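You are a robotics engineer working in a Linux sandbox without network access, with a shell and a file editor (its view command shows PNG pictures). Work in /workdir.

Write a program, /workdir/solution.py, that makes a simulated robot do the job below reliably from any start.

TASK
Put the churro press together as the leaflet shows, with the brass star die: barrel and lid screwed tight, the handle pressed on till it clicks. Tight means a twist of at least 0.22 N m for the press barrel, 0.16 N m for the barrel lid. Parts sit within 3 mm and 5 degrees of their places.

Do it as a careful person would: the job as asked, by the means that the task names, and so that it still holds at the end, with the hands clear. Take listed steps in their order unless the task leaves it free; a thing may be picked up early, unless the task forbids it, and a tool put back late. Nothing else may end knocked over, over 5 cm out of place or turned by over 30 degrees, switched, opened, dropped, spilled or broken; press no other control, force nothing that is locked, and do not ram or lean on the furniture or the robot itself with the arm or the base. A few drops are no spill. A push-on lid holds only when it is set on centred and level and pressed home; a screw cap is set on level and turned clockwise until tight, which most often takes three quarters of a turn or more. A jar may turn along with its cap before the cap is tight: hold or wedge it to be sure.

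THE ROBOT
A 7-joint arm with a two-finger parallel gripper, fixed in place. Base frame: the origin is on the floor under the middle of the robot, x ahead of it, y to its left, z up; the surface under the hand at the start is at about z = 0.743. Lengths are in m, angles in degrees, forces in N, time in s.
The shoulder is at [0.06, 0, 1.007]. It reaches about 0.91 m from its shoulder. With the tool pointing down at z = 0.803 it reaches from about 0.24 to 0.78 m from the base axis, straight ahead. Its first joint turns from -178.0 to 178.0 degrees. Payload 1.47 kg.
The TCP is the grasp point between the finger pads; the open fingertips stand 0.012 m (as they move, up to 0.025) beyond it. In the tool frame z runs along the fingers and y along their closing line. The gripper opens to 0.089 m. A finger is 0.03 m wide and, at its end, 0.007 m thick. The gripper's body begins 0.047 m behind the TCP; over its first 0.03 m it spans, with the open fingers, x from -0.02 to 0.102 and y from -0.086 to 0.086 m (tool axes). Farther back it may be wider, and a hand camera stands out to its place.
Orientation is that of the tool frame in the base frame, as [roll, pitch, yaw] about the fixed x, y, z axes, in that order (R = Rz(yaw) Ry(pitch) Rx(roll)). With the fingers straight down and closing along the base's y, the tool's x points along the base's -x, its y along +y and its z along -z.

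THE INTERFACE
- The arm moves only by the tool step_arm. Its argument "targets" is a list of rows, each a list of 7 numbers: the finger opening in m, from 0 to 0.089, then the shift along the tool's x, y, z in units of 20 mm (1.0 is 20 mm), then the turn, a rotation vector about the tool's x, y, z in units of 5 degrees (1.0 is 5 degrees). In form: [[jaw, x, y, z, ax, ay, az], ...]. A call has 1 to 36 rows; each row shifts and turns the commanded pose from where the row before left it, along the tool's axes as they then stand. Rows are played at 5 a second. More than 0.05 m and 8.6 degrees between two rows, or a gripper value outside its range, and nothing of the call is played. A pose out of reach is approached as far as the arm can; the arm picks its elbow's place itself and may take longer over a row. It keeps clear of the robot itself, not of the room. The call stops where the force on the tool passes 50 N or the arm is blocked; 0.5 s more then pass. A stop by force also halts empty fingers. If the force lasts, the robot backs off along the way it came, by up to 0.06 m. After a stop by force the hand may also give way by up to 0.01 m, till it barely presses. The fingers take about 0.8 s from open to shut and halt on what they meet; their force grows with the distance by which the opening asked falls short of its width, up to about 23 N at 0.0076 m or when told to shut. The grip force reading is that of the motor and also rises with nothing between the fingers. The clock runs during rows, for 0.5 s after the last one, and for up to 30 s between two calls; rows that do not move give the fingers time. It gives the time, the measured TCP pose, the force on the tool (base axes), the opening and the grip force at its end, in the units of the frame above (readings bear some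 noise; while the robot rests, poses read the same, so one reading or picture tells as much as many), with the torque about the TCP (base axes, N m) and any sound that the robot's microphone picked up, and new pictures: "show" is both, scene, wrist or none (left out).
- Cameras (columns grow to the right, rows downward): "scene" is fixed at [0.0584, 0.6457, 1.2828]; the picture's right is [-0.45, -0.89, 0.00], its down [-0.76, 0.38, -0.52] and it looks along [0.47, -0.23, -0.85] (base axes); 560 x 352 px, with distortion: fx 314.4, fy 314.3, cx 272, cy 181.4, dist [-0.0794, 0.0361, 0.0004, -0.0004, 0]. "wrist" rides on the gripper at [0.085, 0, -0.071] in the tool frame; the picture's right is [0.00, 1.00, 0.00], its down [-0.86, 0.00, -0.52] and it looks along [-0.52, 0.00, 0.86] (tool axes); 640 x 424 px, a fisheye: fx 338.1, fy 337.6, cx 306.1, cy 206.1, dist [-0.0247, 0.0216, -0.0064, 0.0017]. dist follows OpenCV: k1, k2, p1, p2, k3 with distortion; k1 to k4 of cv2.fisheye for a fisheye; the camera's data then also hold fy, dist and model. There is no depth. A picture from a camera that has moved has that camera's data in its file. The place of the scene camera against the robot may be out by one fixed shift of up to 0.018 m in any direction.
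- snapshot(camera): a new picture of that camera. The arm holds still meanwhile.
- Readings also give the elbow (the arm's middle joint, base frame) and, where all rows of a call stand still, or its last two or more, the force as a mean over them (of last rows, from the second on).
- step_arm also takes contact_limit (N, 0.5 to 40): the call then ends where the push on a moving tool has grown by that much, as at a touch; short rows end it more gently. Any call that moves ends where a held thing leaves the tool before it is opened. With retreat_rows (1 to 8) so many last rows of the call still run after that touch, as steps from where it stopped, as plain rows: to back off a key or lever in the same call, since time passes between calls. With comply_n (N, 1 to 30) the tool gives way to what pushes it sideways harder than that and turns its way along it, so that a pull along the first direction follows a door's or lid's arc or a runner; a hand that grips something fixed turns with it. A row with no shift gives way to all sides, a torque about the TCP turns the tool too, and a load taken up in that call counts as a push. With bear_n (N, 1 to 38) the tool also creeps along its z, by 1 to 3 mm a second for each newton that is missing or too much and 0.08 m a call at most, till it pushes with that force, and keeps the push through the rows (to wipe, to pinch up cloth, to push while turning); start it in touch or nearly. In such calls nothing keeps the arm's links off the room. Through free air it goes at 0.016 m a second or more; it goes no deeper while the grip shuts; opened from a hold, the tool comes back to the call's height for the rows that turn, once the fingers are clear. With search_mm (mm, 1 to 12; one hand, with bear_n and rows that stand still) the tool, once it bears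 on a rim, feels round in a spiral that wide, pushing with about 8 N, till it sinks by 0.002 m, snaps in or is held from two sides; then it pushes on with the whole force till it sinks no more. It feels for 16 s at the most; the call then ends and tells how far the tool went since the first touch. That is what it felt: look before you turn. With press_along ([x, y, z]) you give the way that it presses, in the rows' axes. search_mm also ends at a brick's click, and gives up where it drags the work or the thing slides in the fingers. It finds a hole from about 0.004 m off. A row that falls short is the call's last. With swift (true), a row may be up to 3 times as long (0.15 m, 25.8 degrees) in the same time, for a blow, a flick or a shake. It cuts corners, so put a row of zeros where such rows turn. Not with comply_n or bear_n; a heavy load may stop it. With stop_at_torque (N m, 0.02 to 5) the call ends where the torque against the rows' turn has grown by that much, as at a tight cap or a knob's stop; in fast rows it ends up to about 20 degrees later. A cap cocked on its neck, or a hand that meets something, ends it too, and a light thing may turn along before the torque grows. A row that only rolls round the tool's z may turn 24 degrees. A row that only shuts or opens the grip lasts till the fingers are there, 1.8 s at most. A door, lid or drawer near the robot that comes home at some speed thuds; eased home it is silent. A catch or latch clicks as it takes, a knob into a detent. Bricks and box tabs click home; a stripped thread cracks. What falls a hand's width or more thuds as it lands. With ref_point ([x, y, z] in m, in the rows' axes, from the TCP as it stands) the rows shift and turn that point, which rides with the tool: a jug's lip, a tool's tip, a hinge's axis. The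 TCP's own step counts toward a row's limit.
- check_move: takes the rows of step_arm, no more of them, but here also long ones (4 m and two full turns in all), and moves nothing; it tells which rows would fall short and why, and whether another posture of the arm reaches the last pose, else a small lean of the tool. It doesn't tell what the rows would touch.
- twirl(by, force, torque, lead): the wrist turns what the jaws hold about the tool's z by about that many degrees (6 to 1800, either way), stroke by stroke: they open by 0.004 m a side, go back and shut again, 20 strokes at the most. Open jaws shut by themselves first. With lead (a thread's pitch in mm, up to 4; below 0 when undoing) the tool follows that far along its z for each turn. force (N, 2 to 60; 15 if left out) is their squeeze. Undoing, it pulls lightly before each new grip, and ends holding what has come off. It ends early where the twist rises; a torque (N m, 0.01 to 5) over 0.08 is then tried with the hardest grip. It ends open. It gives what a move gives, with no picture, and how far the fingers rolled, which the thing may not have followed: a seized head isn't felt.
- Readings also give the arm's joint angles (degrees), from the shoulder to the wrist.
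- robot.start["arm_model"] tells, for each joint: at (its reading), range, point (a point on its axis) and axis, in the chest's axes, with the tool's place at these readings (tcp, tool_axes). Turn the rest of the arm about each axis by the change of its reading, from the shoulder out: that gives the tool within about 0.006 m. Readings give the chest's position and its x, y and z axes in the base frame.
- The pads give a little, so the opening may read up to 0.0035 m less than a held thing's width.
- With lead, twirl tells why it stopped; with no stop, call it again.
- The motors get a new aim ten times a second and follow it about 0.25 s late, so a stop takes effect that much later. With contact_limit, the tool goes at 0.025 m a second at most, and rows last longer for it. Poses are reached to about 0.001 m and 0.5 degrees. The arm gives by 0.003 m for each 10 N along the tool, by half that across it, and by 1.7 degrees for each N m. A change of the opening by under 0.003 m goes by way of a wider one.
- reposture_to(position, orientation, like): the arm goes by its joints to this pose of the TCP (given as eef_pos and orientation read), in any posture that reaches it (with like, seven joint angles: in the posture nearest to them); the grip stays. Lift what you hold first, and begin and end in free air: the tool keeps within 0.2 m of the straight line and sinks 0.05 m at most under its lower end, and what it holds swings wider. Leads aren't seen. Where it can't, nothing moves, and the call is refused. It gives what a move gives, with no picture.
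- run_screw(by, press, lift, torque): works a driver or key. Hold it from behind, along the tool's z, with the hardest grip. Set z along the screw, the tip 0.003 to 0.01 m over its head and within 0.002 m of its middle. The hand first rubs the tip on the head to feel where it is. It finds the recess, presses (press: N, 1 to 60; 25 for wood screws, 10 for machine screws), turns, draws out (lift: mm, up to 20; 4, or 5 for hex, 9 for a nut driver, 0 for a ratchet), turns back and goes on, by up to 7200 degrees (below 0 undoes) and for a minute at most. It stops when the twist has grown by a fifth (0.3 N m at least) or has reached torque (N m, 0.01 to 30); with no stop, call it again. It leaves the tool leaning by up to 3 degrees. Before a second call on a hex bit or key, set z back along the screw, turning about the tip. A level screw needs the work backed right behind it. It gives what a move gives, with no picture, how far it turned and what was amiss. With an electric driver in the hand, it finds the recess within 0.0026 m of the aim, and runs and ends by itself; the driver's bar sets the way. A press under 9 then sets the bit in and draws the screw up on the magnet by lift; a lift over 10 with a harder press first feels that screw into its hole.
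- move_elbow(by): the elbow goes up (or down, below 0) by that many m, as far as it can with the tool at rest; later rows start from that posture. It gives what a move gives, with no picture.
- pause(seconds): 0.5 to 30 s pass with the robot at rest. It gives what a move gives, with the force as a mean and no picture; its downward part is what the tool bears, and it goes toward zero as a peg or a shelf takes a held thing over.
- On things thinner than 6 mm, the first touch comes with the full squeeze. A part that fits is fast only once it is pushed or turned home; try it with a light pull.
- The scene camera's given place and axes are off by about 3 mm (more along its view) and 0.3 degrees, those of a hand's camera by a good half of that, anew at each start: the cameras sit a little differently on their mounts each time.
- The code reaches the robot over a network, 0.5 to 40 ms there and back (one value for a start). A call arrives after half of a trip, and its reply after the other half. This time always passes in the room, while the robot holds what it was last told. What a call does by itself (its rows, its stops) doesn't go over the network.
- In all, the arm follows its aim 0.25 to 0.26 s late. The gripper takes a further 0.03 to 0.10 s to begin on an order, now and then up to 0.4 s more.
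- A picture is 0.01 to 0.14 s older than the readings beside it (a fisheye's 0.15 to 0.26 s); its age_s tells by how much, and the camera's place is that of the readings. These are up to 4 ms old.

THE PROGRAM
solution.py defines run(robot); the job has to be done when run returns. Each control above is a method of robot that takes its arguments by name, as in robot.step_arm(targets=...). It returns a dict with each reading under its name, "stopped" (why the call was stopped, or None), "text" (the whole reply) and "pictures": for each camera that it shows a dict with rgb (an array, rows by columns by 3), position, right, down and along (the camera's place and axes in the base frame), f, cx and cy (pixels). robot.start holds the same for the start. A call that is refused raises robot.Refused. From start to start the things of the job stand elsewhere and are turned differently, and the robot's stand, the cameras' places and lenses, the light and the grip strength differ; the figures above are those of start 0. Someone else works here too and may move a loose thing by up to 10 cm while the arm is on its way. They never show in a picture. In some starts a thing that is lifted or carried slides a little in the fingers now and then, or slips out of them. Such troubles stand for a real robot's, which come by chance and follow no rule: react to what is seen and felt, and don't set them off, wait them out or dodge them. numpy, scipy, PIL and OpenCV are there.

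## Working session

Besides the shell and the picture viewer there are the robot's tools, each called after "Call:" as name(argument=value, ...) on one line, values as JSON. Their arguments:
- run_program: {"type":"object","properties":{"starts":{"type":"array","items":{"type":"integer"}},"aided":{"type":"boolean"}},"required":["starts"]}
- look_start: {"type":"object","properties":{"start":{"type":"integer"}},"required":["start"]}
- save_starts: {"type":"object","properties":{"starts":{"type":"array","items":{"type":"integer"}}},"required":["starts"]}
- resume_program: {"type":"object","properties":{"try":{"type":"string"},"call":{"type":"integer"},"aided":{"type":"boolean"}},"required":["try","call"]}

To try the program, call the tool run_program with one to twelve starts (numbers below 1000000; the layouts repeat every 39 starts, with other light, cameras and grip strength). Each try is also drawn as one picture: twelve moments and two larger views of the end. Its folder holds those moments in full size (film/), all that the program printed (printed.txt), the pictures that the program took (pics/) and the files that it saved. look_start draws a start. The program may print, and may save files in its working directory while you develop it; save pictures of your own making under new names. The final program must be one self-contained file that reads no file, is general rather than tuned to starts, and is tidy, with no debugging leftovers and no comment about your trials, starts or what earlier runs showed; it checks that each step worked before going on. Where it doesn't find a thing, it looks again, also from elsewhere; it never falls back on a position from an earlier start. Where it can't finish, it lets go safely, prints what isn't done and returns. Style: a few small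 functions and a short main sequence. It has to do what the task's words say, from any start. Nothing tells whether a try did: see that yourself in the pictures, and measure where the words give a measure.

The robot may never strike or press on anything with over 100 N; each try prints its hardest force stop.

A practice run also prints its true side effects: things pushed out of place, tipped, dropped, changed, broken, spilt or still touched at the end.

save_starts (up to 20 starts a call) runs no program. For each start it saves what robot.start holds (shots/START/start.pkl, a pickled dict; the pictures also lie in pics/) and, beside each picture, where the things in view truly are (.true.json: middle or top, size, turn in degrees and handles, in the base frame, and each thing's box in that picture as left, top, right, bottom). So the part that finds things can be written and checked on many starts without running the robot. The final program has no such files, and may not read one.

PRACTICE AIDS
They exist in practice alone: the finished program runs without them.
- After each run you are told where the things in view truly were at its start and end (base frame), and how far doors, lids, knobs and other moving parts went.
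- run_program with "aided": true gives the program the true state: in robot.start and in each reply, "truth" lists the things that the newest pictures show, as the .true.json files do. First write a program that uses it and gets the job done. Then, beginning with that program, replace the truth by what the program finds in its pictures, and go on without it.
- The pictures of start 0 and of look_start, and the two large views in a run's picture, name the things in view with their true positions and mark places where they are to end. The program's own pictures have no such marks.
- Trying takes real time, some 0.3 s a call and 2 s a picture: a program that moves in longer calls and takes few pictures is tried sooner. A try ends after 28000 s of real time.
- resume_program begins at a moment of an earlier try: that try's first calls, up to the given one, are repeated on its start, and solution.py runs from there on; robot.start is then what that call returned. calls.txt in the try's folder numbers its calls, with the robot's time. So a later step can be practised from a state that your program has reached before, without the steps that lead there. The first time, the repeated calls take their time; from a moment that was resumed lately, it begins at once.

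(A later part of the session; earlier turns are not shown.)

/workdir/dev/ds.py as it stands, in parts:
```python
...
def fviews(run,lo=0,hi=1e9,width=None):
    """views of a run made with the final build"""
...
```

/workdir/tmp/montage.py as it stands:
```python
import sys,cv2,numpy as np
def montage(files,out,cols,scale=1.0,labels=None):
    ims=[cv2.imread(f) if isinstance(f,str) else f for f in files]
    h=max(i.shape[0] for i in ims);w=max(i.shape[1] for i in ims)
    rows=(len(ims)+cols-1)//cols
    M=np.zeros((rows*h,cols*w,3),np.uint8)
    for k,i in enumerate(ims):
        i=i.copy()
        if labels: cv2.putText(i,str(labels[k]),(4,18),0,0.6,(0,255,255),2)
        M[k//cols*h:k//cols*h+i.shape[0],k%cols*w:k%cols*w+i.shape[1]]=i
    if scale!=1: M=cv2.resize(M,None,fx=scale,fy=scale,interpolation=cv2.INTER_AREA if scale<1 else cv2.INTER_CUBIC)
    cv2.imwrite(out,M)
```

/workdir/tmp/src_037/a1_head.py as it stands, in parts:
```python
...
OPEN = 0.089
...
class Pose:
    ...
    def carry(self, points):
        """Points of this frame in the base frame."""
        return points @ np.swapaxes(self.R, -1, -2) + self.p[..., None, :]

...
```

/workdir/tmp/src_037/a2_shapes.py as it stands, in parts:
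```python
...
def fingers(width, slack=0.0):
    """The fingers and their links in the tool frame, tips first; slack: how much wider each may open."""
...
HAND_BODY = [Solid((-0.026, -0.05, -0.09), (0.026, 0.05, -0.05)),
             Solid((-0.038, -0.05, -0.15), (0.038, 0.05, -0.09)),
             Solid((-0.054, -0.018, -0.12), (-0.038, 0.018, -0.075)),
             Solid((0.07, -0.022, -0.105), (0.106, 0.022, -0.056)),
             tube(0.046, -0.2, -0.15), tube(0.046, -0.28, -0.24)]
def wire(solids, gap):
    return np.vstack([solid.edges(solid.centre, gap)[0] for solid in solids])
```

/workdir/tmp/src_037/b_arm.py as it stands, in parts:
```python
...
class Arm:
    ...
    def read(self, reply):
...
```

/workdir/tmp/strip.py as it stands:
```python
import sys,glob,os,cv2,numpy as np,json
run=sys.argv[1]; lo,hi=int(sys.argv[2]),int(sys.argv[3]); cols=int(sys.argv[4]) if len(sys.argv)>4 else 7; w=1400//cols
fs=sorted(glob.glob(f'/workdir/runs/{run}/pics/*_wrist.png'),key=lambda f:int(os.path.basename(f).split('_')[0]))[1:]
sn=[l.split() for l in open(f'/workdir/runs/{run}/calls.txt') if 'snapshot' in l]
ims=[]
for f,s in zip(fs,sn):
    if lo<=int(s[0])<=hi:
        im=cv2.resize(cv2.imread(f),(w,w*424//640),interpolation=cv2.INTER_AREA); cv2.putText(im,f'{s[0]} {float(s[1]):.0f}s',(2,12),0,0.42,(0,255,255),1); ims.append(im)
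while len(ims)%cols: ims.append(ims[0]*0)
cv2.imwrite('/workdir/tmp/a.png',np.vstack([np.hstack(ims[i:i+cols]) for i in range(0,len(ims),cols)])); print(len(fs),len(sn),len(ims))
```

Call:
run_program(starts=[276,277,278,279,280,281,282,283,284,285,286,348])

```text
start 276: the program ran to its end; ended at 877 s after 665 calls; force stops 0; side effects: none; picture: runs/037_start276/film.png
truly, at the start (base frame, m): churro press stand middle [0.4, 0.6, 0.776], turned -151.0 degrees; barrel seal middle [0.305, 0.415, 0.745], turned -25.0 degrees; star die middle [0.296, 0.524, 0.759], turned 127.0 degrees; press plunger middle [0.088, 0.565, 0.809], turned -11.0 degrees; drip dish middle [0.437, 0.287, 0.751], turned 139.0 degrees; press barrel middle [0.23, 0.686, 0.798], turned 46.0 degrees; barrel lid middle [0.512, 0.502, 0.754], turned 178.0 degrees; wooden handle middle [0.439, 0.423, 0.753], turned -63.0 degrees; round die middle [0.197, 0.565, 0.763], turned -45.0 degrees; scourer pack middle [0.024, 0.696, 0.757], turned 48.0 degrees; tablet pack middle [-0.043, 0.756, 0.758], turned 43.0 degrees; descaler tub middle [0.103, 0.779, 0.76], turned -39.0 degrees
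truly, at the end (base frame, m): churro press stand middle [0.385, 0.57, 0.776], turned -157.0 degrees; barrel seal middle [0.394, 0.547, 0.799], turned -28.0 degrees; press barrel middle [0.395, 0.547, 0.856], turned 31.0 degrees; barrel lid middle [0.395, 0.547, 0.915], turned -177.0 degrees; wooden handle middle [0.394, 0.547, 0.948], turned 22.0 degrees; round die middle [0.197, 0.565, 0.763], turned -45.0 degrees; churro press leaflet middle [0.534, 0.796, 0.873], turned -46.0 degrees
truly, parts that move: brown carton right wall turns from 90 (shut) to 0 (open) degrees: 2 at the start, 2 to 2 on the way, 2 at the end; brown carton right top flap turns from 90 (shut) to 0 (open) degrees: -0 at the start, -0 to -0 on the way, -0 at the end; brown carton right bottom flap turns from 90 (shut) to 0 (open) degrees: -0 at the start, -0 to -0 on the way, -0 at the end
The churro press is put together.

start 277: the program ran to its end; ended at 816 s after 610 calls; force stops 0; side effects: none; picture: runs/037_start277/film.png
truly, at the start (base frame, m): churro press stand middle [0.382, 0.43, 0.776], turned 139.0 degrees; barrel seal middle [0.518, 0.303, 0.745], turned -22.0 degrees; star die middle [0.154, 0.436, 0.757], turned -161.0 degrees; press plunger middle [0.256, 0.728, 0.806], turned -46.0 degrees; drip dish middle [0.576, 0.393, 0.751], turned -18.0 degrees; press barrel middle [0.109, 0.528, 0.797], turned -71.0 degrees; barrel lid middle [0.443, 0.576, 0.754], turned -90.0 degrees; wooden handle middle [0.429, 0.189, 0.753], turned 105.0 degrees; round die middle [0.268, 0.494, 0.763], turned -45.0 degrees
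truly, at the end (base frame, m): churro press stand middle [0.382, 0.43, 0.776], turned 139.0 degrees; barrel seal middle [0.365, 0.411, 0.799], turned -18.0 degrees; drip dish middle [0.366, 0.41, 0.763], turned 12.0 degrees; press barrel middle [0.365, 0.411, 0.856], turned -77.0 degrees; barrel lid middle [0.365, 0.411, 0.915], turned -85.0 degrees; wooden handle middle [0.365, 0.411, 0.948], turned 140.0 degrees; round die middle [0.268, 0.494, 0.763], turned -45.0 degrees
truly, parts that move: brown carton right bottom flap turns from 90 (shut) to 0 (open) degrees: -0 at the start, -0 to -0 on the way, -0 at the end; brown carton right wall turns from 90 (shut) to 0 (open) degrees: 2 at the start, 2 to 2 on the way, 2 at the end; brown carton back bottom flap turns from 90 (shut) to 0 (open) degrees: 0 at the start, 0 to 0 on the way, 0 at the end; brown carton right top flap turns from 90 (shut) to 0 (open) degrees: -0 at the start, -0 to -0 on the way, -0 at the end
The churro press is put together.

start 278: the program ran to its end; ended at 929 s after 709 calls; force stops 0; side effects: none; picture: runs/037_start278/film.png
truly, at the start (base frame, m): churro press stand middle [0.366, 0.494, 0.776], turned -56.0 degrees; barrel seal middle [0.419, 0.268, 0.745], turned -22.0 degrees; star die middle [0.234, 0.276, 0.759], turned -168.0 degrees; press plunger middle [0.165, 0.704, 0.806], turned -70.0 degrees; drip dish middle [0.549, 0.325, 0.751], turned -51.0 degrees; press barrel middle [0.165, 0.347, 0.798], turned -57.0 degrees; barrel lid middle [0.347, 0.161, 0.754], turned -130.0 degrees; wooden handle middle [0.506, 0.427, 0.753], turned -36.0 degrees
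truly, at the end (base frame, m): churro press stand middle [0.366, 0.494, 0.776], turned -57.0 degrees; barrel seal middle [0.387, 0.508, 0.799], turned -24.0 degrees; press barrel middle [0.387, 0.508, 0.856], turned -67.0 degrees; barrel lid middle [0.387, 0.508, 0.915], turned -143.0 degrees; wooden handle middle [0.387, 0.509, 0.948], turned -57.0 degrees; churro press leaflet middle [0.552, 0.653, 0.873], turned -47.0 degrees; round die middle [0.162, 0.459, 0.763], turned -45.0 degrees
truly, parts that move: brown carton right top flap turns from 90 (shut) to 0 (open) degrees: -0 at the start, -0 to -0 on the way, -0 at the end; brown carton right wall turns from 90 (shut) to 0 (open) degrees: 2 at the start, 2 to 2 on the way, 2 at the end
Taking stock again: the barrel is not where it was
The churro press is put together.

start 279: the program ran to its end; ended at 1566 s after 1161 calls; force stops 0; side effects: none; picture: runs/037_start279/film.png
truly, at the start (base frame, m): churro press stand middle [0.529, 0.492, 0.776], turned -32.0 degrees; barrel seal middle [0.522, 0.299, 0.753], turned -51.0 degrees; star die middle [0.212, 0.602, 0.757], turned -171.0 degrees; press plunger middle [0.341, 0.676, 0.809], turned -160.0 degrees; drip dish middle [0.427, 0.336, 0.751], turned -28.0 degrees; press barrel middle [0.355, 0.408, 0.798], turned -125.0 degrees; barrel lid middle [0.576, 0.218, 0.754], turned -68.0 degrees; wooden handle middle [0.397, 0.565, 0.753], turned 56.0 degrees
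truly, at the end (base frame, m): churro press stand middle [0.5, 0.47, 0.776], turned -27.0 degrees; barrel seal middle [0.512, 0.492, 0.799], turned -112.0 degrees; drip dish middle [0.512, 0.493, 0.763], turned -78.0 degrees; press barrel middle [0.512, 0.492, 0.856], turned -139.0 degrees; barrel lid middle [0.512, 0.492, 0.915], turned -67.0 degrees; wooden handle middle [0.511, 0.492, 0.948], turned -27.0 degrees; round die middle [0.339, 0.494, 0.763], turned -45.0 degrees; churro press leaflet middle [0.675, 0.724, 0.873], turned -54.0 degrees
truly, parts that move: brown carton right bottom flap turns from 90 (shut) to 0 (open) degrees: -0 at the start, -0 to -0 on the way, -0 at the end; brown carton back bottom flap turns from 90 (shut) to 0 (open) degrees: 0 at the start, 0 to 0 on the way, 0 at the end; brown carton right wall turns from 90 (shut) to 0 (open) degrees: 2 at the start, 2 to 2 on the way, 2 at the end; brown carton right top flap turns from 90 (shut) to 0 (open) degrees: -0 at the start, -0 to -0 on the way, -0 at the end
Taking stock again: the seal would not go in
Taking stock again: a move fell short: stopped in row 14: the held thing left the tool; the commanded pose is now the measured one
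Taking stock again: the handle has to be stood up first
Taking stock again: the handle does not sit in the fingers as it should
The churro press is put together.

start 280: the program ran to its end; ended at 837 s after 629 calls; force stops 0; side effects: none; picture: runs/037_start280/film.png
truly, at the start (base frame, m): churro press stand middle [0.521, -0.228, 0.776], turned 120.0 degrees; barrel seal middle [0.297, -0.231, 0.753], turned -132.0 degrees; star die middle [0.482, 0.053, 0.759], turned -8.0 degrees; press plunger middle [0.611, -0.027, 0.809], turned 30.0 degrees; drip dish middle [0.371, -0.336, 0.751], turned 49.0 degrees; press barrel middle [0.418, -0.019, 0.798], turned -21.0 degrees; barrel lid middle [0.424, -0.461, 0.754], turned -65.0 degrees; wooden handle middle [0.292, -0.415, 0.753], turned 98.0 degrees; short divider middle [0.182, -0.622, 0.77], turned -45.0 degrees; short divider middle [0.157, -0.648, 0.77], turned -45.0 degrees; short divider middle [0.131, -0.673, 0.77], turned -45.0 degrees
truly, at the end (base frame, m): churro press stand middle [0.521, -0.228, 0.776], turned 119.0 degrees; barrel seal middle [0.499, -0.24, 0.799], turned -128.0 degrees; drip dish middle [0.498, -0.241, 0.763], turned 91.0 degrees; press barrel middle [0.499, -0.24, 0.856], turned -30.0 degrees; barrel lid middle [0.499, -0.24, 0.915], turned -36.0 degrees; wooden handle middle [0.499, -0.24, 0.948], turned 119.0 degrees; round die middle [0.494, -0.056, 0.763], turned -135.0 degrees; churro press leaflet middle [0.75, -0.358, 0.873], turned -134.0 degrees
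truly, parts that move: brown carton right bottom flap turns from 90 (shut) to 0 (open) degrees: -0 at the start, -0 to -0 on the way, -0 at the end; brown carton right wall turns from 90 (shut) to 0 (open) degrees: 2 at the start, 2 to 2 on the way, 2 at the end; brown carton back bottom flap turns from 90 (shut) to 0 (open) degrees: 0 at the start, 0 to 0 on the way, 0 at the end; brown carton back wall turns from 90 (shut) to 0 (open) degrees: 178 at the start, 178 to 178 on the way, 178 at the end
The churro press is put together.

start 281: the program ran to its end; ended at 955 s after 724 calls; force stops 0; side effects: none; picture: runs/037_start281/film.png
truly, at the start (base frame, m): churro press stand middle [0.417, 0.485, 0.776], turned -38.0 degrees; barrel seal middle [0.412, 0.308, 0.749], turned -38.0 degrees; star die middle [0.303, 0.413, 0.759], turned 178.0 degrees; press plunger middle [0.297, 0.302, 0.809], turned -129.0 degrees; drip dish middle [0.485, 0.358, 0.751], turned -136.0 degrees; press barrel middle [0.219, 0.622, 0.798], turned -128.0 degrees; barrel lid middle [0.594, 0.333, 0.754], turned 174.0 degrees; wooden handle middle [0.164, 0.422, 0.753], turned -27.0 degrees
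truly, at the end (base frame, m): churro press stand middle [0.417, 0.486, 0.776], turned -38.0 degrees; barrel seal middle [0.432, 0.505, 0.799], turned -43.0 degrees; drip dish middle [0.433, 0.506, 0.763], turned 150.0 degrees; press barrel middle [0.432, 0.505, 0.856], turned -144.0 degrees; barrel lid middle [0.432, 0.505, 0.915], turned 171.0 degrees; wooden handle middle [0.432, 0.506, 0.948], turned -38.0 degrees; churro press leaflet middle [0.633, 0.649, 0.873], turned -39.0 degrees; round die middle [0.233, 0.459, 0.763], turned -45.0 degrees
truly, parts that move: brown carton right top flap turns from 90 (shut) to 0 (open) degrees: -0 at the start, -0 to -0 on the way, -0 at the end; brown carton back top flap turns from 90 (shut) to 0 (open) degrees: 0 at the start, 0 to 0 on the way, 0 at the end; brown carton right wall turns from 90 (shut) to 0 (open) degrees: 2 at the start, 2 to 2 on the way, 2 at the end
The churro press is put together.

start 282: the program ran to its end; ended at 728 s after 602 calls; force stops 0; side effects: ch die on the floor; picture: runs/037_start282/film.png
truly, at the start (base frame, m): churro press stand middle [0.345, 0.598, 0.776], turned -50.0 degrees; barrel seal middle [0.37, 0.425, 0.75], turned -41.0 degrees; star die middle [0.049, 0.663, 0.761], turned 46.0 degrees; press plunger middle [0.263, 0.503, 0.809], turned -165.0 degrees; drip dish middle [0.201, 0.42, 0.751], turned -160.0 degrees; press barrel middle [0.224, 0.776, 0.798], turned 81.0 degrees; barrel lid middle [0.484, 0.532, 0.754], turned -166.0 degrees; wooden handle middle [0.431, 0.329, 0.753], turned 129.0 degrees; round die middle [0.162, 0.6, 0.763], turned -45.0 degrees
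truly, at the end (base frame, m): churro press stand middle [0.337, 0.581, 0.776], turned -54.0 degrees; barrel seal middle [0.357, 0.596, 0.799], turned -40.0 degrees; press plunger middle [0.263, 0.503, 0.809], turned -165.0 degrees; drip dish middle [0.201, 0.42, 0.751], turned -160.0 degrees; press barrel middle [0.224, 0.776, 0.798], turned 81.0 degrees; barrel lid middle [0.484, 0.532, 0.754], turned -166.0 degrees; wooden handle middle [0.431, 0.329, 0.753], turned 129.0 degrees
truly, parts that move: brown carton right bottom flap turns from 90 (shut) to 0 (open) degrees: -0 at the start, -0 to -0 on the way, -0 at the end; brown carton right wall turns from 90 (shut) to 0 (open) degrees: 2 at the start, 2 to 2 on the way, 2 at the end; brown carton back bottom flap turns from 90 (shut) to 0 (open) degrees: 0 at the start, 0 to 0 on the way, 0 at the end
Taking stock again: the star die is not where it was
Taking stock again: the star die is not in sight
Taking stock again: the star die is not in sight
Taking stock again: the star die is not in sight
Taking stock again: the star die is not in sight
Taking stock again: the star die is not in sight
Taking stock again: the star die is not in sight
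Taking stock again: the star die is not in sight
Taking stock again: the star die is not in sight
Taking stock again: the star die is not where it was
Taking stock again: the star die is not in sight
Taking stock again: the star die is not in sight
Taking stock again: the star die is not in sight
Taking stock again: the star die is not in sight
Taking stock again: the star die is not in sight
Taking stock again: the star die is not in sight
Taking stock again: the star die is not where it was
Taking stock again: the star die is not where it was
Taking stock again: the star die is not in sight
Taking stock again: the star die is not in sight
Taking stock again: the star die is not in sight
Taking stock again: the star die is not in sight
Taking stock again: the star die is not in sight
Taking stock again: the star die is not in sight
Not done, still to be fitted: star die, barrel, plunger, lid, handle, drip dish.

start 283: the program ran to its end; ended at 980 s after 693 calls; force stops 0; side effects: none; picture: runs/037_start283/film.png
truly, at the start (base frame, m): churro press stand middle [0.318, 0.538, 0.776], turned -39.0 degrees; barrel seal middle [0.356, 0.347, 0.745], turned -60.0 degrees; star die middle [0.11, 0.765, 0.756], turned 161.0 degrees; press plunger middle [0.152, 0.618, 0.809], turned 173.0 degrees; drip dish middle [0.246, 0.224, 0.75], turned -48.0 degrees; press barrel middle [0.447, 0.438, 0.798], turned -152.0 degrees; barrel lid middle [0.172, 0.476, 0.754], turned 148.0 degrees; wooden handle middle [0.114, 0.394, 0.753], turned 12.0 degrees; short divider middle [0.658, 0.218, 0.77], turned 45.0 degrees; short divider middle [0.683, 0.192, 0.77], turned 45.0 degrees; short divider middle [0.709, 0.167, 0.77], turned 45.0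 degrees
truly, at the end (base frame, m): churro press stand middle [0.318, 0.538, 0.776], turned -40.0 degrees; barrel seal middle [0.334, 0.557, 0.799], turned -64.0 degrees; drip dish middle [0.335, 0.558, 0.763], turned 32.0 degrees; press barrel middle [0.334, 0.557, 0.856], turned -172.0 degrees; barrel lid middle [0.334, 0.557, 0.915], turned 124.0 degrees; wooden handle middle [0.334, 0.557, 0.948], turned -39.0 degrees; churro press leaflet middle [0.444, 0.722, 0.873], turned -45.0 degrees; round die middle [0.091, 0.53, 0.763], turned -45.0 degrees
truly, parts that move: brown carton right top flap turns from 90 (shut) to 0 (open) degrees: -0 at the start, -0 to -0 on the way, -0 at the end; brown carton back top flap turns from 90 (shut) to 0 (open) degrees: 0 at the start, 0 to 0 on the way, 0 at the end; brown carton right wall turns from 90 (shut) to 0 (open) degrees: 2 at the start, 2 to 2 on the way, 2 at the end
Taking stock again: the barrel is not where it was
Taking stock again: a move fell short: stopped in row 17: the held thing left the tool; the commanded pose is now the measured one
The churro press is put together.

start 284: the program ran to its end; ended at 885 s after 687 calls; force stops 0; side effects: none; picture: runs/037_start284/film.png
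truly, at the start (base frame, m): churro press stand middle [0.54, 0.001, 0.776], turned -169.0 degrees; barrel seal middle [0.382, -0.094, 0.753], turned -92.0 degrees; star die middle [0.596, 0.261, 0.759], turned -92.0 degrees; press plunger middle [0.314, 0.24, 0.809], turned 50.0 degrees; drip dish middle [0.307, -0.188, 0.751], turned 46.0 degrees; press barrel middle [0.474, 0.153, 0.798], turned -165.0 degrees; barrel lid middle [0.338, 0.07, 0.754], turned 174.0 degrees; wooden handle middle [0.469, -0.175, 0.753], turned -132.0 degrees; round die middle [0.389, 0.16, 0.763], turned -90.0 degrees; scourer pack middle [0.359, 0.375, 0.757], turned 3.0 degrees
truly, at the end (base frame, m): churro press stand middle [0.501, -0.042, 0.776], turned -166.0 degrees; barrel seal middle [0.506, -0.066, 0.799], turned -88.0 degrees; drip dish middle [0.506, -0.067, 0.763], turned 47.0 degrees; press barrel middle [0.507, -0.067, 0.856], turned -175.0 degrees; barrel lid middle [0.507, -0.067, 0.915], turned 147.0 degrees; wooden handle middle [0.506, -0.067, 0.948], turned 14.0 degrees; churro press leaflet middle [0.783, 0.065, 0.873], turned -85.0 degrees; round die middle [0.389, 0.16, 0.763], turned -90.0 degrees
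truly, parts that move: brown carton right top flap turns from 90 (shut) to 0 (open) degrees: -0 at the start, -0 to -0 on the way, -0 at the end; brown carton right wall turns from 90 (shut) to 0 (open) degrees: 2 at the start, 2 to 2 on the way, 2 at the end; brown carton back top flap turns from 90 (shut) to 0 (open) degrees: 0 at the start, 0 to 0 on the way, 0 at the end; brown carton right bottom flap turns from 90 (shut) to 0 (open) degrees: -0 at the start, -0 to -0 on the way, -0 at the end
Taking stock again: the stand is not where it was
The churro press is put together.

start 285: the program ran to its end; ended at 896 s after 679 calls; force stops 0; side effects: none; picture: runs/037_start285/film.png
truly, at the start (base frame, m): churro press stand middle [0.389, 0.5, 0.776], turned -32.0 degrees; barrel seal middle [0.46, 0.297, 0.745], turned -44.0 degrees; star die middle [0.186, 0.397, 0.759], turned -37.0 degrees; press plunger middle [0.293, 0.39, 0.809], turned 152.0 degrees; drip dish middle [0.565, 0.347, 0.751], turned -133.0 degrees; press barrel middle [0.27, 0.662, 0.798], turned -11.0 degrees; barrel lid middle [0.486, 0.394, 0.754], turned -156.0 degrees; wooden handle middle [0.496, 0.183, 0.753], turned 172.0 degrees; round die middle [0.233, 0.459, 0.763], turned -45.0 degrees
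truly, at the end (base frame, m): churro press stand middle [0.389, 0.499, 0.776], turned -33.0 degrees; barrel seal middle [0.402, 0.52, 0.799], turned -43.0 degrees; press barrel middle [0.402, 0.52, 0.856], turned -20.0 degrees; barrel lid middle [0.402, 0.52, 0.915], turned -150.0 degrees; wooden handle middle [0.402, 0.52, 0.948], turned 147.0 degrees; churro press leaflet middle [0.591, 0.658, 0.873], turned -37.0 degrees; round die middle [0.233, 0.459, 0.763], turned -45.0 degrees; descaler tub middle [0.139, 0.673, 0.76], turned -39.0 degrees
truly, parts that move: brown carton right top flap turns from 90 (shut) to 0 (open) degrees: -0 at the start, -0 to -0 on the way, -0 at the end; brown carton right wall turns from 90 (shut) to 0 (open) degrees: 2 at the start, 2 to 2 on the way, 2 at the end
Taking stock again: the seal is not where it was
The churro press is put together.

start 286: the program ran to its end; ended at 9302 s after 3969 calls; force stops 0; side effects: none; picture: runs/037_start286/film.png
truly, at the start (base frame, m): churro press stand middle [0.405, 0.593, 0.776], turned -45.0 degrees; barrel seal middle [0.386, 0.368, 0.753], turned -49.0 degrees; star die middle [0.207, 0.816, 0.756], turned 52.0 degrees; press plunger middle [0.081, 0.576, 0.809], turned -85.0 degrees; drip dish middle [0.449, 0.321, 0.751], turned -43.0 degrees; press barrel middle [0.265, 0.684, 0.798], turned -11.0 degrees; barrel lid middle [0.296, 0.521, 0.754], turned 101.0 degrees; wooden handle middle [0.5, 0.514, 0.753], turned 82.0 degrees; short divider middle [0.764, 0.253, 0.77], turned 45.0 degrees; short divider middle [0.789, 0.228, 0.77], turned 45.0 degrees
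truly, at the end (base frame, m): churro press stand middle [0.401, 0.563, 0.776], turned -61.0 degrees; barrel seal middle [0.423, 0.575, 0.799], turned 91.0 degrees; star die middle [0.424, 0.575, 0.801], turned 77.0 degrees; press plunger middle [0.081, 0.576, 0.809], turned -85.0 degrees; drip dish middle [0.449, 0.321, 0.751], turned -43.0 degrees; press barrel middle [0.424, 0.575, 0.856], turned -124.0 degrees; barrel lid middle [0.296, 0.521, 0.754], turned 101.0 degrees; wooden handle middle [0.501, 0.511, 0.753], turned 80.0 degrees; round die middle [0.197, 0.565, 0.763], turned -45.0 degrees; churro press leaflet middle [0.549, 0.797, 0.873], turned -40.0 degrees
truly, parts that move: brown carton right top flap turns from 90 (shut) to 0 (open) degrees: -0 at the start, -0 to -0 on the way, -0 at the end; brown carton right wall turns from 90 (shut) to 0 (open) degrees: 2 at the start, 2 to 2 on the way, 2 at the end; brown carton back top flap turns from 90 (shut) to 0 (open) degrees: 0 at the start, 0 to 0 on the way, 0 at the end
Taking stock again: a move fell short: stopped in row 14: the held thing left the tool; the commanded pose is now the measured one
Taking stock again: the barrel did not come tight
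Taking stock again: the barrel did not come tight
Taking stock again: the barrel did not come tight
Taking stock again: the barrel did not come tight
Taking stock again: the barrel did not come tight
Taking stock again: the barrel did not come tight
Taking stock again: the barrel did not come tight
Taking stock again: the barrel did not come tight
Taking stock again: the barrel did not come tight
Taking stock again: the barrel did not come tight
Taking stock again: the barrel did not come tight
Taking stock again: the barrel did not come tight
Taking stock again: the barrel did not come tight
Taking stock again: the barrel did not come tight
Taking stock again: the barrel did not come tight
Taking stock again: the barrel did not come tight
Taking stock again: the barrel did not come tight
Taking stock again: the barrel did not come tight
Taking stock again: the barrel did not come tight
Taking stock again: the barrel did not come tight
Taking stock again: the barrel did not come tight
Taking stock again: the barrel did not come tight
Taking stock again: the barrel did not come tight
Not done, still to be fitted: barrel, plunger, lid, handle, drip dish.

start 348: the program ran to its end; ended at 951 s after 741 calls; force stops 0; side effects: none; picture: runs/037_start348/film.png
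truly, at the start (base frame, m): churro press stand middle [0.355, 0.48, 0.776], turned 171.0 degrees; barrel seal middle [0.376, 0.285, 0.75], turned -36.0 degrees; star die middle [0.187, 0.596, 0.759], turned 4.0 degrees; press plunger middle [0.064, 0.4, 0.808], turned -74.0 degrees; drip dish middle [0.314, 0.14, 0.75], turned -88.0 degrees; press barrel middle [0.272, 0.645, 0.798], turned -134.0 degrees; barrel lid middle [0.233, 0.282, 0.754], turned 171.0 degrees; wooden handle middle [0.547, 0.346, 0.753], turned -156.0 degrees; round die middle [0.162, 0.459, 0.763], turned -45.0 degrees; scourer pack middle [-0.011, 0.59, 0.757], turned 48.0 degrees; descaler tub middle [0.068, 0.673, 0.76], turned -39.0 degrees; tablet pack middle [-0.078, 0.65, 0.758], turned 43.0 degrees; test strip pack middle [0.006, 0.735, 0.752], turned 46.0 degrees; rinse aid bottle middle [0.081, 0.802, 0.773], turned -41.0 degrees
truly, at the end (base frame, m): churro press stand middle [0.35, 0.425, 0.776], turned 169.0 degrees; barrel seal middle [0.346, 0.401, 0.799], turned -43.0 degrees; drip dish middle [0.345, 0.399, 0.763], turned -89.0 degrees; press barrel middle [0.346, 0.4, 0.856], turned -151.0 degrees; barrel lid middle [0.346, 0.4, 0.915], turned 168.0 degrees; wooden handle middle [0.345, 0.4, 0.948], turned 169.0 degrees; round die middle [0.162, 0.459, 0.763], turned -45.0 degrees; churro press leaflet middle [0.559, 0.641, 0.873], turned -54.0 degrees
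truly, parts that move: brown carton right wall turns from 90 (shut) to 0 (open) degrees: 2 at the start, 2 to 2 on the way, 2 at the end; brown carton right bottom flap turns from 90 (shut) to 0 (open) degrees: -0 at the start, -0 to -0 on the way, -0 at the end; brown carton right top flap turns from 90 (shut) to 0 (open) degrees: -0 at the start, -0 to -0 on the way, -0 at the end
Taking stock again: the stand is not where it was
The churro press is put together.
```

```bash
cd /workdir; grep -n -m8 twirl runs/037_start286/calls.txt; sed -n 300,420p runs/037_start286/calls.txt | awk '{printf "%s %s %s; ",$1,$2,substr($4,1,5)}'; echo; ls runs/037_start286 runs/037_start286/film; grep -c twirl runs/037_start*/calls.txt; python tmp/strip.py 037_start282 0 160 6
```

```text
336:336 434.8 s twirl
367:367 520.1 s twirl
403:403 609.5 s twirl
439:439 698.3 s twirl
504:504 830.8 s twirl
537:537 917.8 s twirl
567:567 1003.0 s twirl
596:596 1086.8 s twirl
300 343.4 step_; 301 344.3 step_; 302 345.9 step_; 303 346.8 step_; 304 346.9 check; 305 350.8 step_; 306 351.5 step_; 307 352.3 step_; 308 352.3 snaps; 309 352.4 check; 310 356.9 step_; 311 357.7 step_; 312 358.4 step_; 313 358.4 snaps; 314 361.2 step_; 315 361.3 check; 316 364.6 step_; 317 367.1 step_; 318 367.9 step_; 319 368.6 step_; 320 369.4 step_; 321 370.1 step_; 322 370.8 step_; 323 371.6 step_; 324 372.3 step_; 325 373.0 step_; 326 376.0 step_; 327 376.9 step_; 328 377.6 step_; 329 378.4 step_; 330 379.1 step_; 331 379.9 step_; 332 380.6 step_; 333 381.3 step_; 334 382.1 step_; 335 383.5 step_; 336 434.8 twirl; 337 435.8 step_; 338 437.3 step_; 339 438.3 step_; 340 438.3 check; 341 441.6 step_; 342 442.4 step_; 343 443.1 step_; 344 443.1 snaps; 345 443.3 check; 346 447.0 step_; 347 447.7 step_; 348 448.5 step_; 349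 448.5 snaps; 350 451.4 step_; 351 451.4 check; 352 453.9 step_; 353 456.1 step_; 354 457.0 step_; 355 457.8 step_; 356 458.5 step_; 357 459.2 step_; 358 460.0 step_; 359 460.7 step_; 360 461.4 step_; 361 462.2 step_; 362 465.1 step_; 363 465.9 step_; 364 466.6 step_; 365 467.3 step_; 366 469.0 step_; 367 520.1 twirl; 368 521.2 step_; 369 522.8 step_; 370 523.7 step_; 371 523.8 check; 372 527.1 step_; 373 527.8 step_; 374 528.6 step_; 375 528.6 snaps; 376 528.7 check; 377 532.5 step_; 378 533.2 step_; 379 533.9 step_; 380 534.0 snaps; 381 536.9 step_; 382 536.9 check; 383 539.5 step_; 384 541.6 step_; 385 542.3 step_; 386 543.1 step_; 387 543.8 step_; 388 544.5 step_; 389 545.3 step_; 390 546.0 step_; 391 546.7 step_; 392 547.5 step_; 393 550.4 step_; 394 551.1 step_; 395 551.9 step_; 396 552.6 step_; 397 553.4 step_; 398 554.1 step_; 399 554.8 step_; 400 555.6 step_; 401 556.3 step_; 402 557.9 step_; 403 609.5 twirl; 404 610.4 step_; 405 611.9 step_; 406 612.9 step_; 407 612.9 check; 408 616.3 step_; 409 617.0 step_; 410 617.8 step_; 411 617.8 snaps; 412 617.9 check; 413 621.6 step_; 414 622.4 step_; 415 623.1 step_; 416 623.1 snaps; 417 625.1 step_; 418 625.1 check; 419 627.7 step_; 420 630.0 step_; 
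runs/037_start286:
calls.txt
film
film.png
pics
printed.txt
solution.py

runs/037_start286/film:
00_0s.png
01_90s.png
02_232s.png
03_698s.png
04_1311s.png
05_2016s.png
06_3208s.png
07_3968s.png
08_4921s.png
09_6186s.png
10_7643s.png
11_9302s.png
runs/037_start276/calls.txt:2
runs/037_start277/calls.txt:2
runs/037_start278/calls.txt:2
runs/037_start279/calls.txt:3
runs/037_start280/calls.txt:2
runs/037_start281/calls.txt:2
runs/037_start282/calls.txt:0
runs/037_start283/calls.txt:2
runs/037_start284/calls.txt:2
runs/037_start285/calls.txt:2
runs/037_start286/calls.txt:92
runs/037_start348/calls.txt:2
148 148 30
```

View /workdir/tmp/a.png

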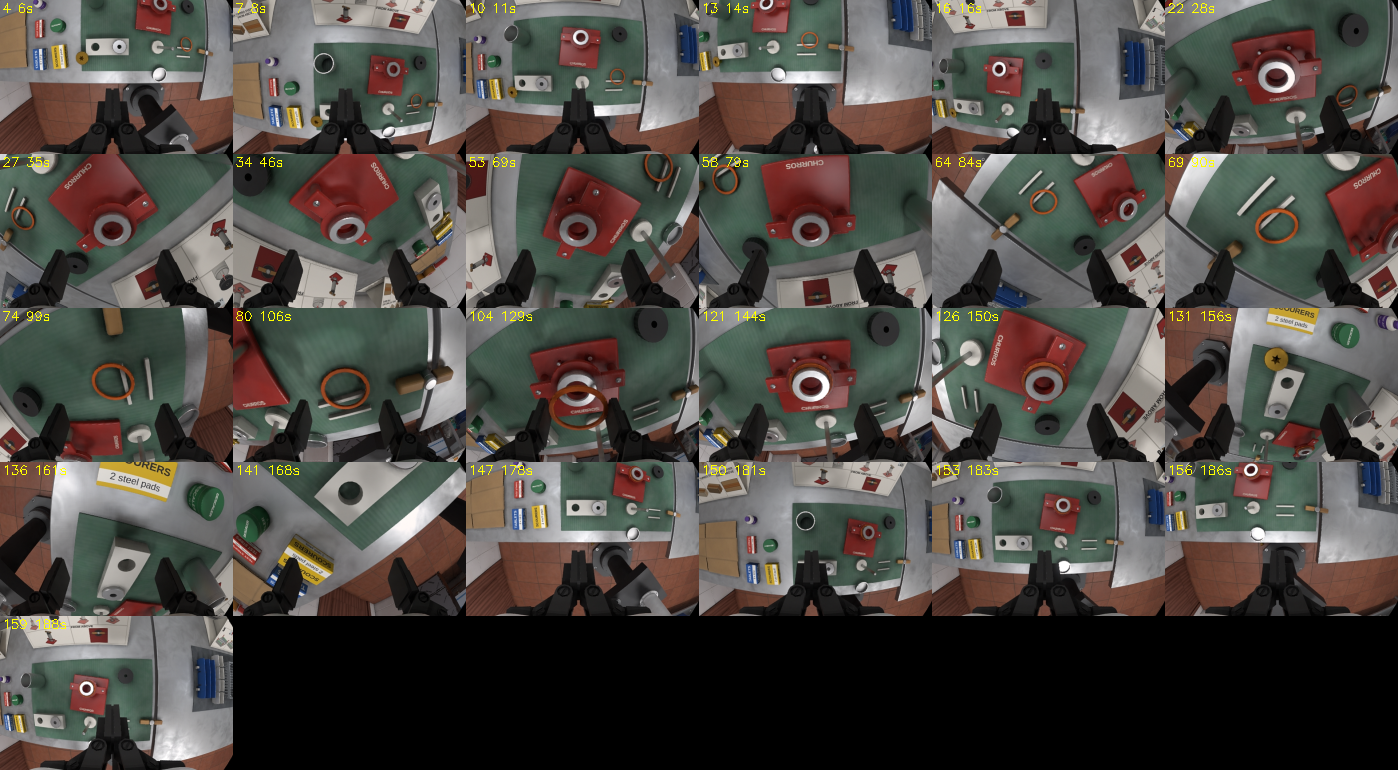

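View /workdir/runs/037_start286/film.png

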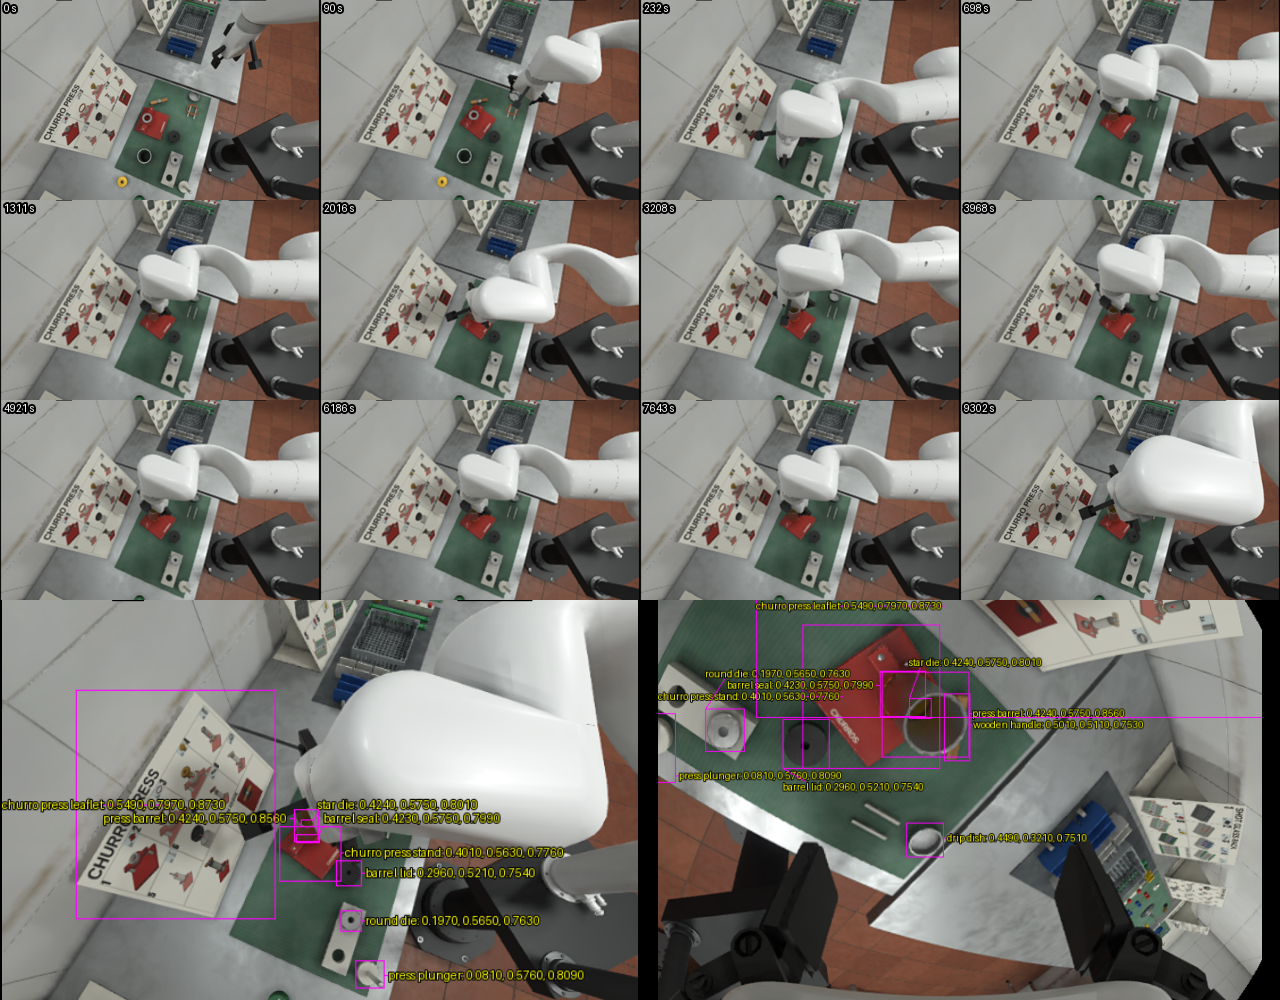

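```bash
cd /workdir && cat > tmp/q282.py <<'EOF'
exec(open('/workdir/dev/ds.py').read())
V=fviews('037_start282',126,141,OPEN); die=np.array([0.049,0.663,0.761])
for c,v in V.items():
    pts=v.hand.carry(wire(fingers(OPEN)+HAND_BODY,0.01)); print(c,v.hand.p,v.hand.axis,'nearest to die middle',np.linalg.norm(pts-die,axis=1).min().round(3),'lowest',pts[:,2].min().round(3))
EOF
python tmp/q282.py; sed -n 126,141p runs/037_start282/calls.txt | tr '\n' ';'; echo; for s in 276 277 279 281; do grep -B1 twirl runs/037_start$s/calls.txt | tr '\n' ';'; echo; done; grep -h -E "twirl|twist" runs/036_start247/notes.txt | cut -c1-330 | head -12;  grep -h -E "twirl" runs/034_start221/notes.txt | cut -c1-330; python tmp/strip.py 037_start286 60 450 8
```

```text
126 [0.3563 0.5964 0.8704] [ 0.004   0.0023 -1.    ] nearest to die middle 0.266 lowest 0.858
131 [0.051  0.6633 0.9236] [-0.0038 -0.0017 -1.    ] nearest to die middle 0.157 lowest 0.911
136 [0.0477 0.6635 0.8408] [-0.0036 -0.0035 -1.    ] nearest to die middle 0.081 lowest 0.829
141 [0.0463 0.6628 0.841 ] [-0.0047 -0.0004 -1.    ] nearest to die middle 0.081 lowest 0.829
126 149.9 s snapshot;127 150.8 s check_move;128 154.7 s step_arm;129 155.4 s step_arm;130 156.2 s step_arm;131 156.2 s snapshot;132 156.3 s check_move;133 157.9 s step_arm;134 160.4 s step_arm;135 161.1 s step_arm;136 161.2 s snapshot;137 161.2 s check_move;138 166.4 s step_arm;139 167.1 s step_arm;140 167.8 s step_arm;141 167.9 s snapshot;
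269 299.3 s step_arm;270 347.7 s twirl;--;455 544.6 s step_arm;456 592.5 s twirl;
241 273.2 s step_arm;242 321.3 s twirl;--;397 501.6 s step_arm;398 550.9 s twirl;
395 492.9 s step_arm;396 541.1 s twirl;--;506 637.1 s step_arm;507 648.3 s twirl;--;735 886.8 s step_arm;736 934.6 s twirl;
245 269.9 s step_arm;246 318.1 s twirl;--;466 546.8 s step_arm;467 594.5 s twirl;
280 355s twirled barrel the twist at the wrist rose to the torque asked for [57.0, 46.0, 0.0, 60.0, 0.0, 74.0, 71.0] 0.9052 0.0704
288 361s twist 0.13 0.00 0.12@0.00/-13 0.19@0.00/-13 0.12@0.00/-14 0.13@0.00/-14 0.23@0.00/-15 -0.11@0.06/-15 -0.01@0.04/-15 0.15@0.00/-15 0.2@0.00/-15 0.2@0.00/-15 0.15@0.00/-15 0.14@0.00/-15 0.21@0.00/-15 0.04@0.09/-15 0.15@0.00/-15 0.18@0.19/-16 0.15@0.19/-16 0.16@0.26/-16 0.24@0.27/-17 0.24@0.30/-17
503 629s twirled lid the twist at the wrist rose to the torque asked for [56.0, 45.0, 2.0, 58.0, -2.0, 77.0, 44.0] 0.9348 0.0716
515 638s twist 0.3 0.24 0.26@0.27/100
300 429s twirled barrel the twist at the wrist rose to the torque asked for [45.0, 32.0, 3.0, 84.0, -2.0, 64.0, 65.0] 0.9048 0.0703
414 540s twirled barrel the twist at the wrist rose to the torque asked for [30.0, 34.0, 22.0, 84.0, -13.0, 66.0, -56.0] 0.9042 0.0702
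545 662s twirled barrel the twist at the wrist rose to the torque asked for [29.0, 34.0, 24.0, 83.0, -15.0, 66.0, -69.0] 0.9037 0.0705
672 789s twirled barrel the twist at the wrist rose to the torque asked for [28.0, 34.0, 26.0, 83.0, -15.0, 66.0, -69.0] 0.9048 0.0704
817 949s twirled barrel the twist at the wrist rose to the torque asked for [46.0, 31.0, 1.0, 84.0, -1.0, 64.0, -77.0] 0.904 0.07
931 1061s twirled barrel the twist at the wrist rose to the torque asked for [46.0, 32.0, 2.0, 83.0, -1.0, 65.0, -76.0] 0.9045 0.0701
1150 1388s twirled lid the twist at the wrist rose to the torque asked for [47.0, 30.0, 1.0, 81.0, -0.0, 68.0, 53.0] 0.9336 0.0719
378 378 40
```

View /workdir/tmp/a.png

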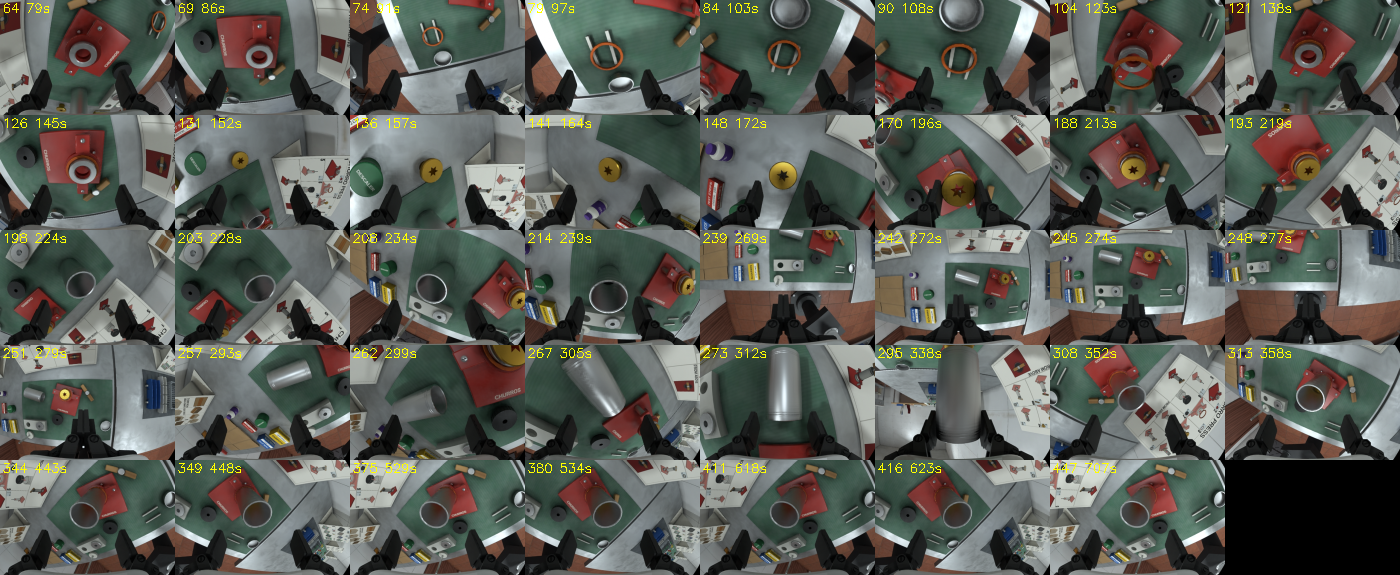

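```bash
cd /workdir && cat > tmp/q286.py <<'EOF'
exec(open('/workdir/dev/ds.py').read())
V=fviews('037_start286',190,350,OPEN)
def big(c,box,z=3):
    im=V[c].picture['rgb'][box[1]:box[3],box[0]:box[2],::-1]; return cv2.resize(im,(460,460),interpolation=cv2.INTER_CUBIC)
ims=[big(257,(320,20,520,220)),big(262,(170,130,370,330)),big(267,(120,40,380,300)),big(273,(160,0,460,300)),big(295,(100,0,500,400)),big(214,(190,90,430,330))]
cv2.imwrite('/workdir/tmp/a.png',np.vstack([np.hstack(ims[:3]),np.hstack(ims[3:])]))
EOF
python tmp/q286.py; grep -l -E "truth press barrel.*tilt (9|1[0-9][0-9])" runs/*/notes.txt | while read f; do echo $f; grep -E "truth press barrel|twirled barrel" $f | cut -c1-130; done
```

```text
runs/023_start13/notes.txt
75 118s truth press barrel [0.265, 0.684, 0.798] -> [0.289, 0.424, 0.771] tilt 90
runs/025_start17/notes.txt
85 133s truth press barrel [0.045, 0.69, 0.797] -> [0.166, 0.712, 0.785] tilt 74
151 232s truth press barrel [0.166, 0.712, 0.785] -> [0.231, 0.673, 0.771] tilt 90
443 595s truth press barrel [0.337, 0.603, 0.901] -> [0.338, 0.603, 0.862] tilt 0
464 670s twirled barrel the twist at the wrist rose to the torque asked for [63.0, 43.0, 3.0, 65.0, -2.0, 72.0, 69.0] 0.9052 0.070
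547 736s truth press barrel [0.338, 0.603, 0.862] -> [0.338, 0.603, 0.856] tilt 0
576 780s twirled barrel the twist at the wrist rose to the torque asked for [58.0, 44.0, 12.0, 65.0, -9.0, 72.0, -76.0] 0.9035 0.0
runs/025_start21/notes.txt
272 341s truth press barrel [0.279, 0.571, 0.798] -> [0.425, -0.308, 0.028] tilt 90
runs/025_start23/notes.txt
207 264s truth press barrel [0.27, 0.706, 0.797] -> [0.282, 0.126, 0.028] tilt 90
```

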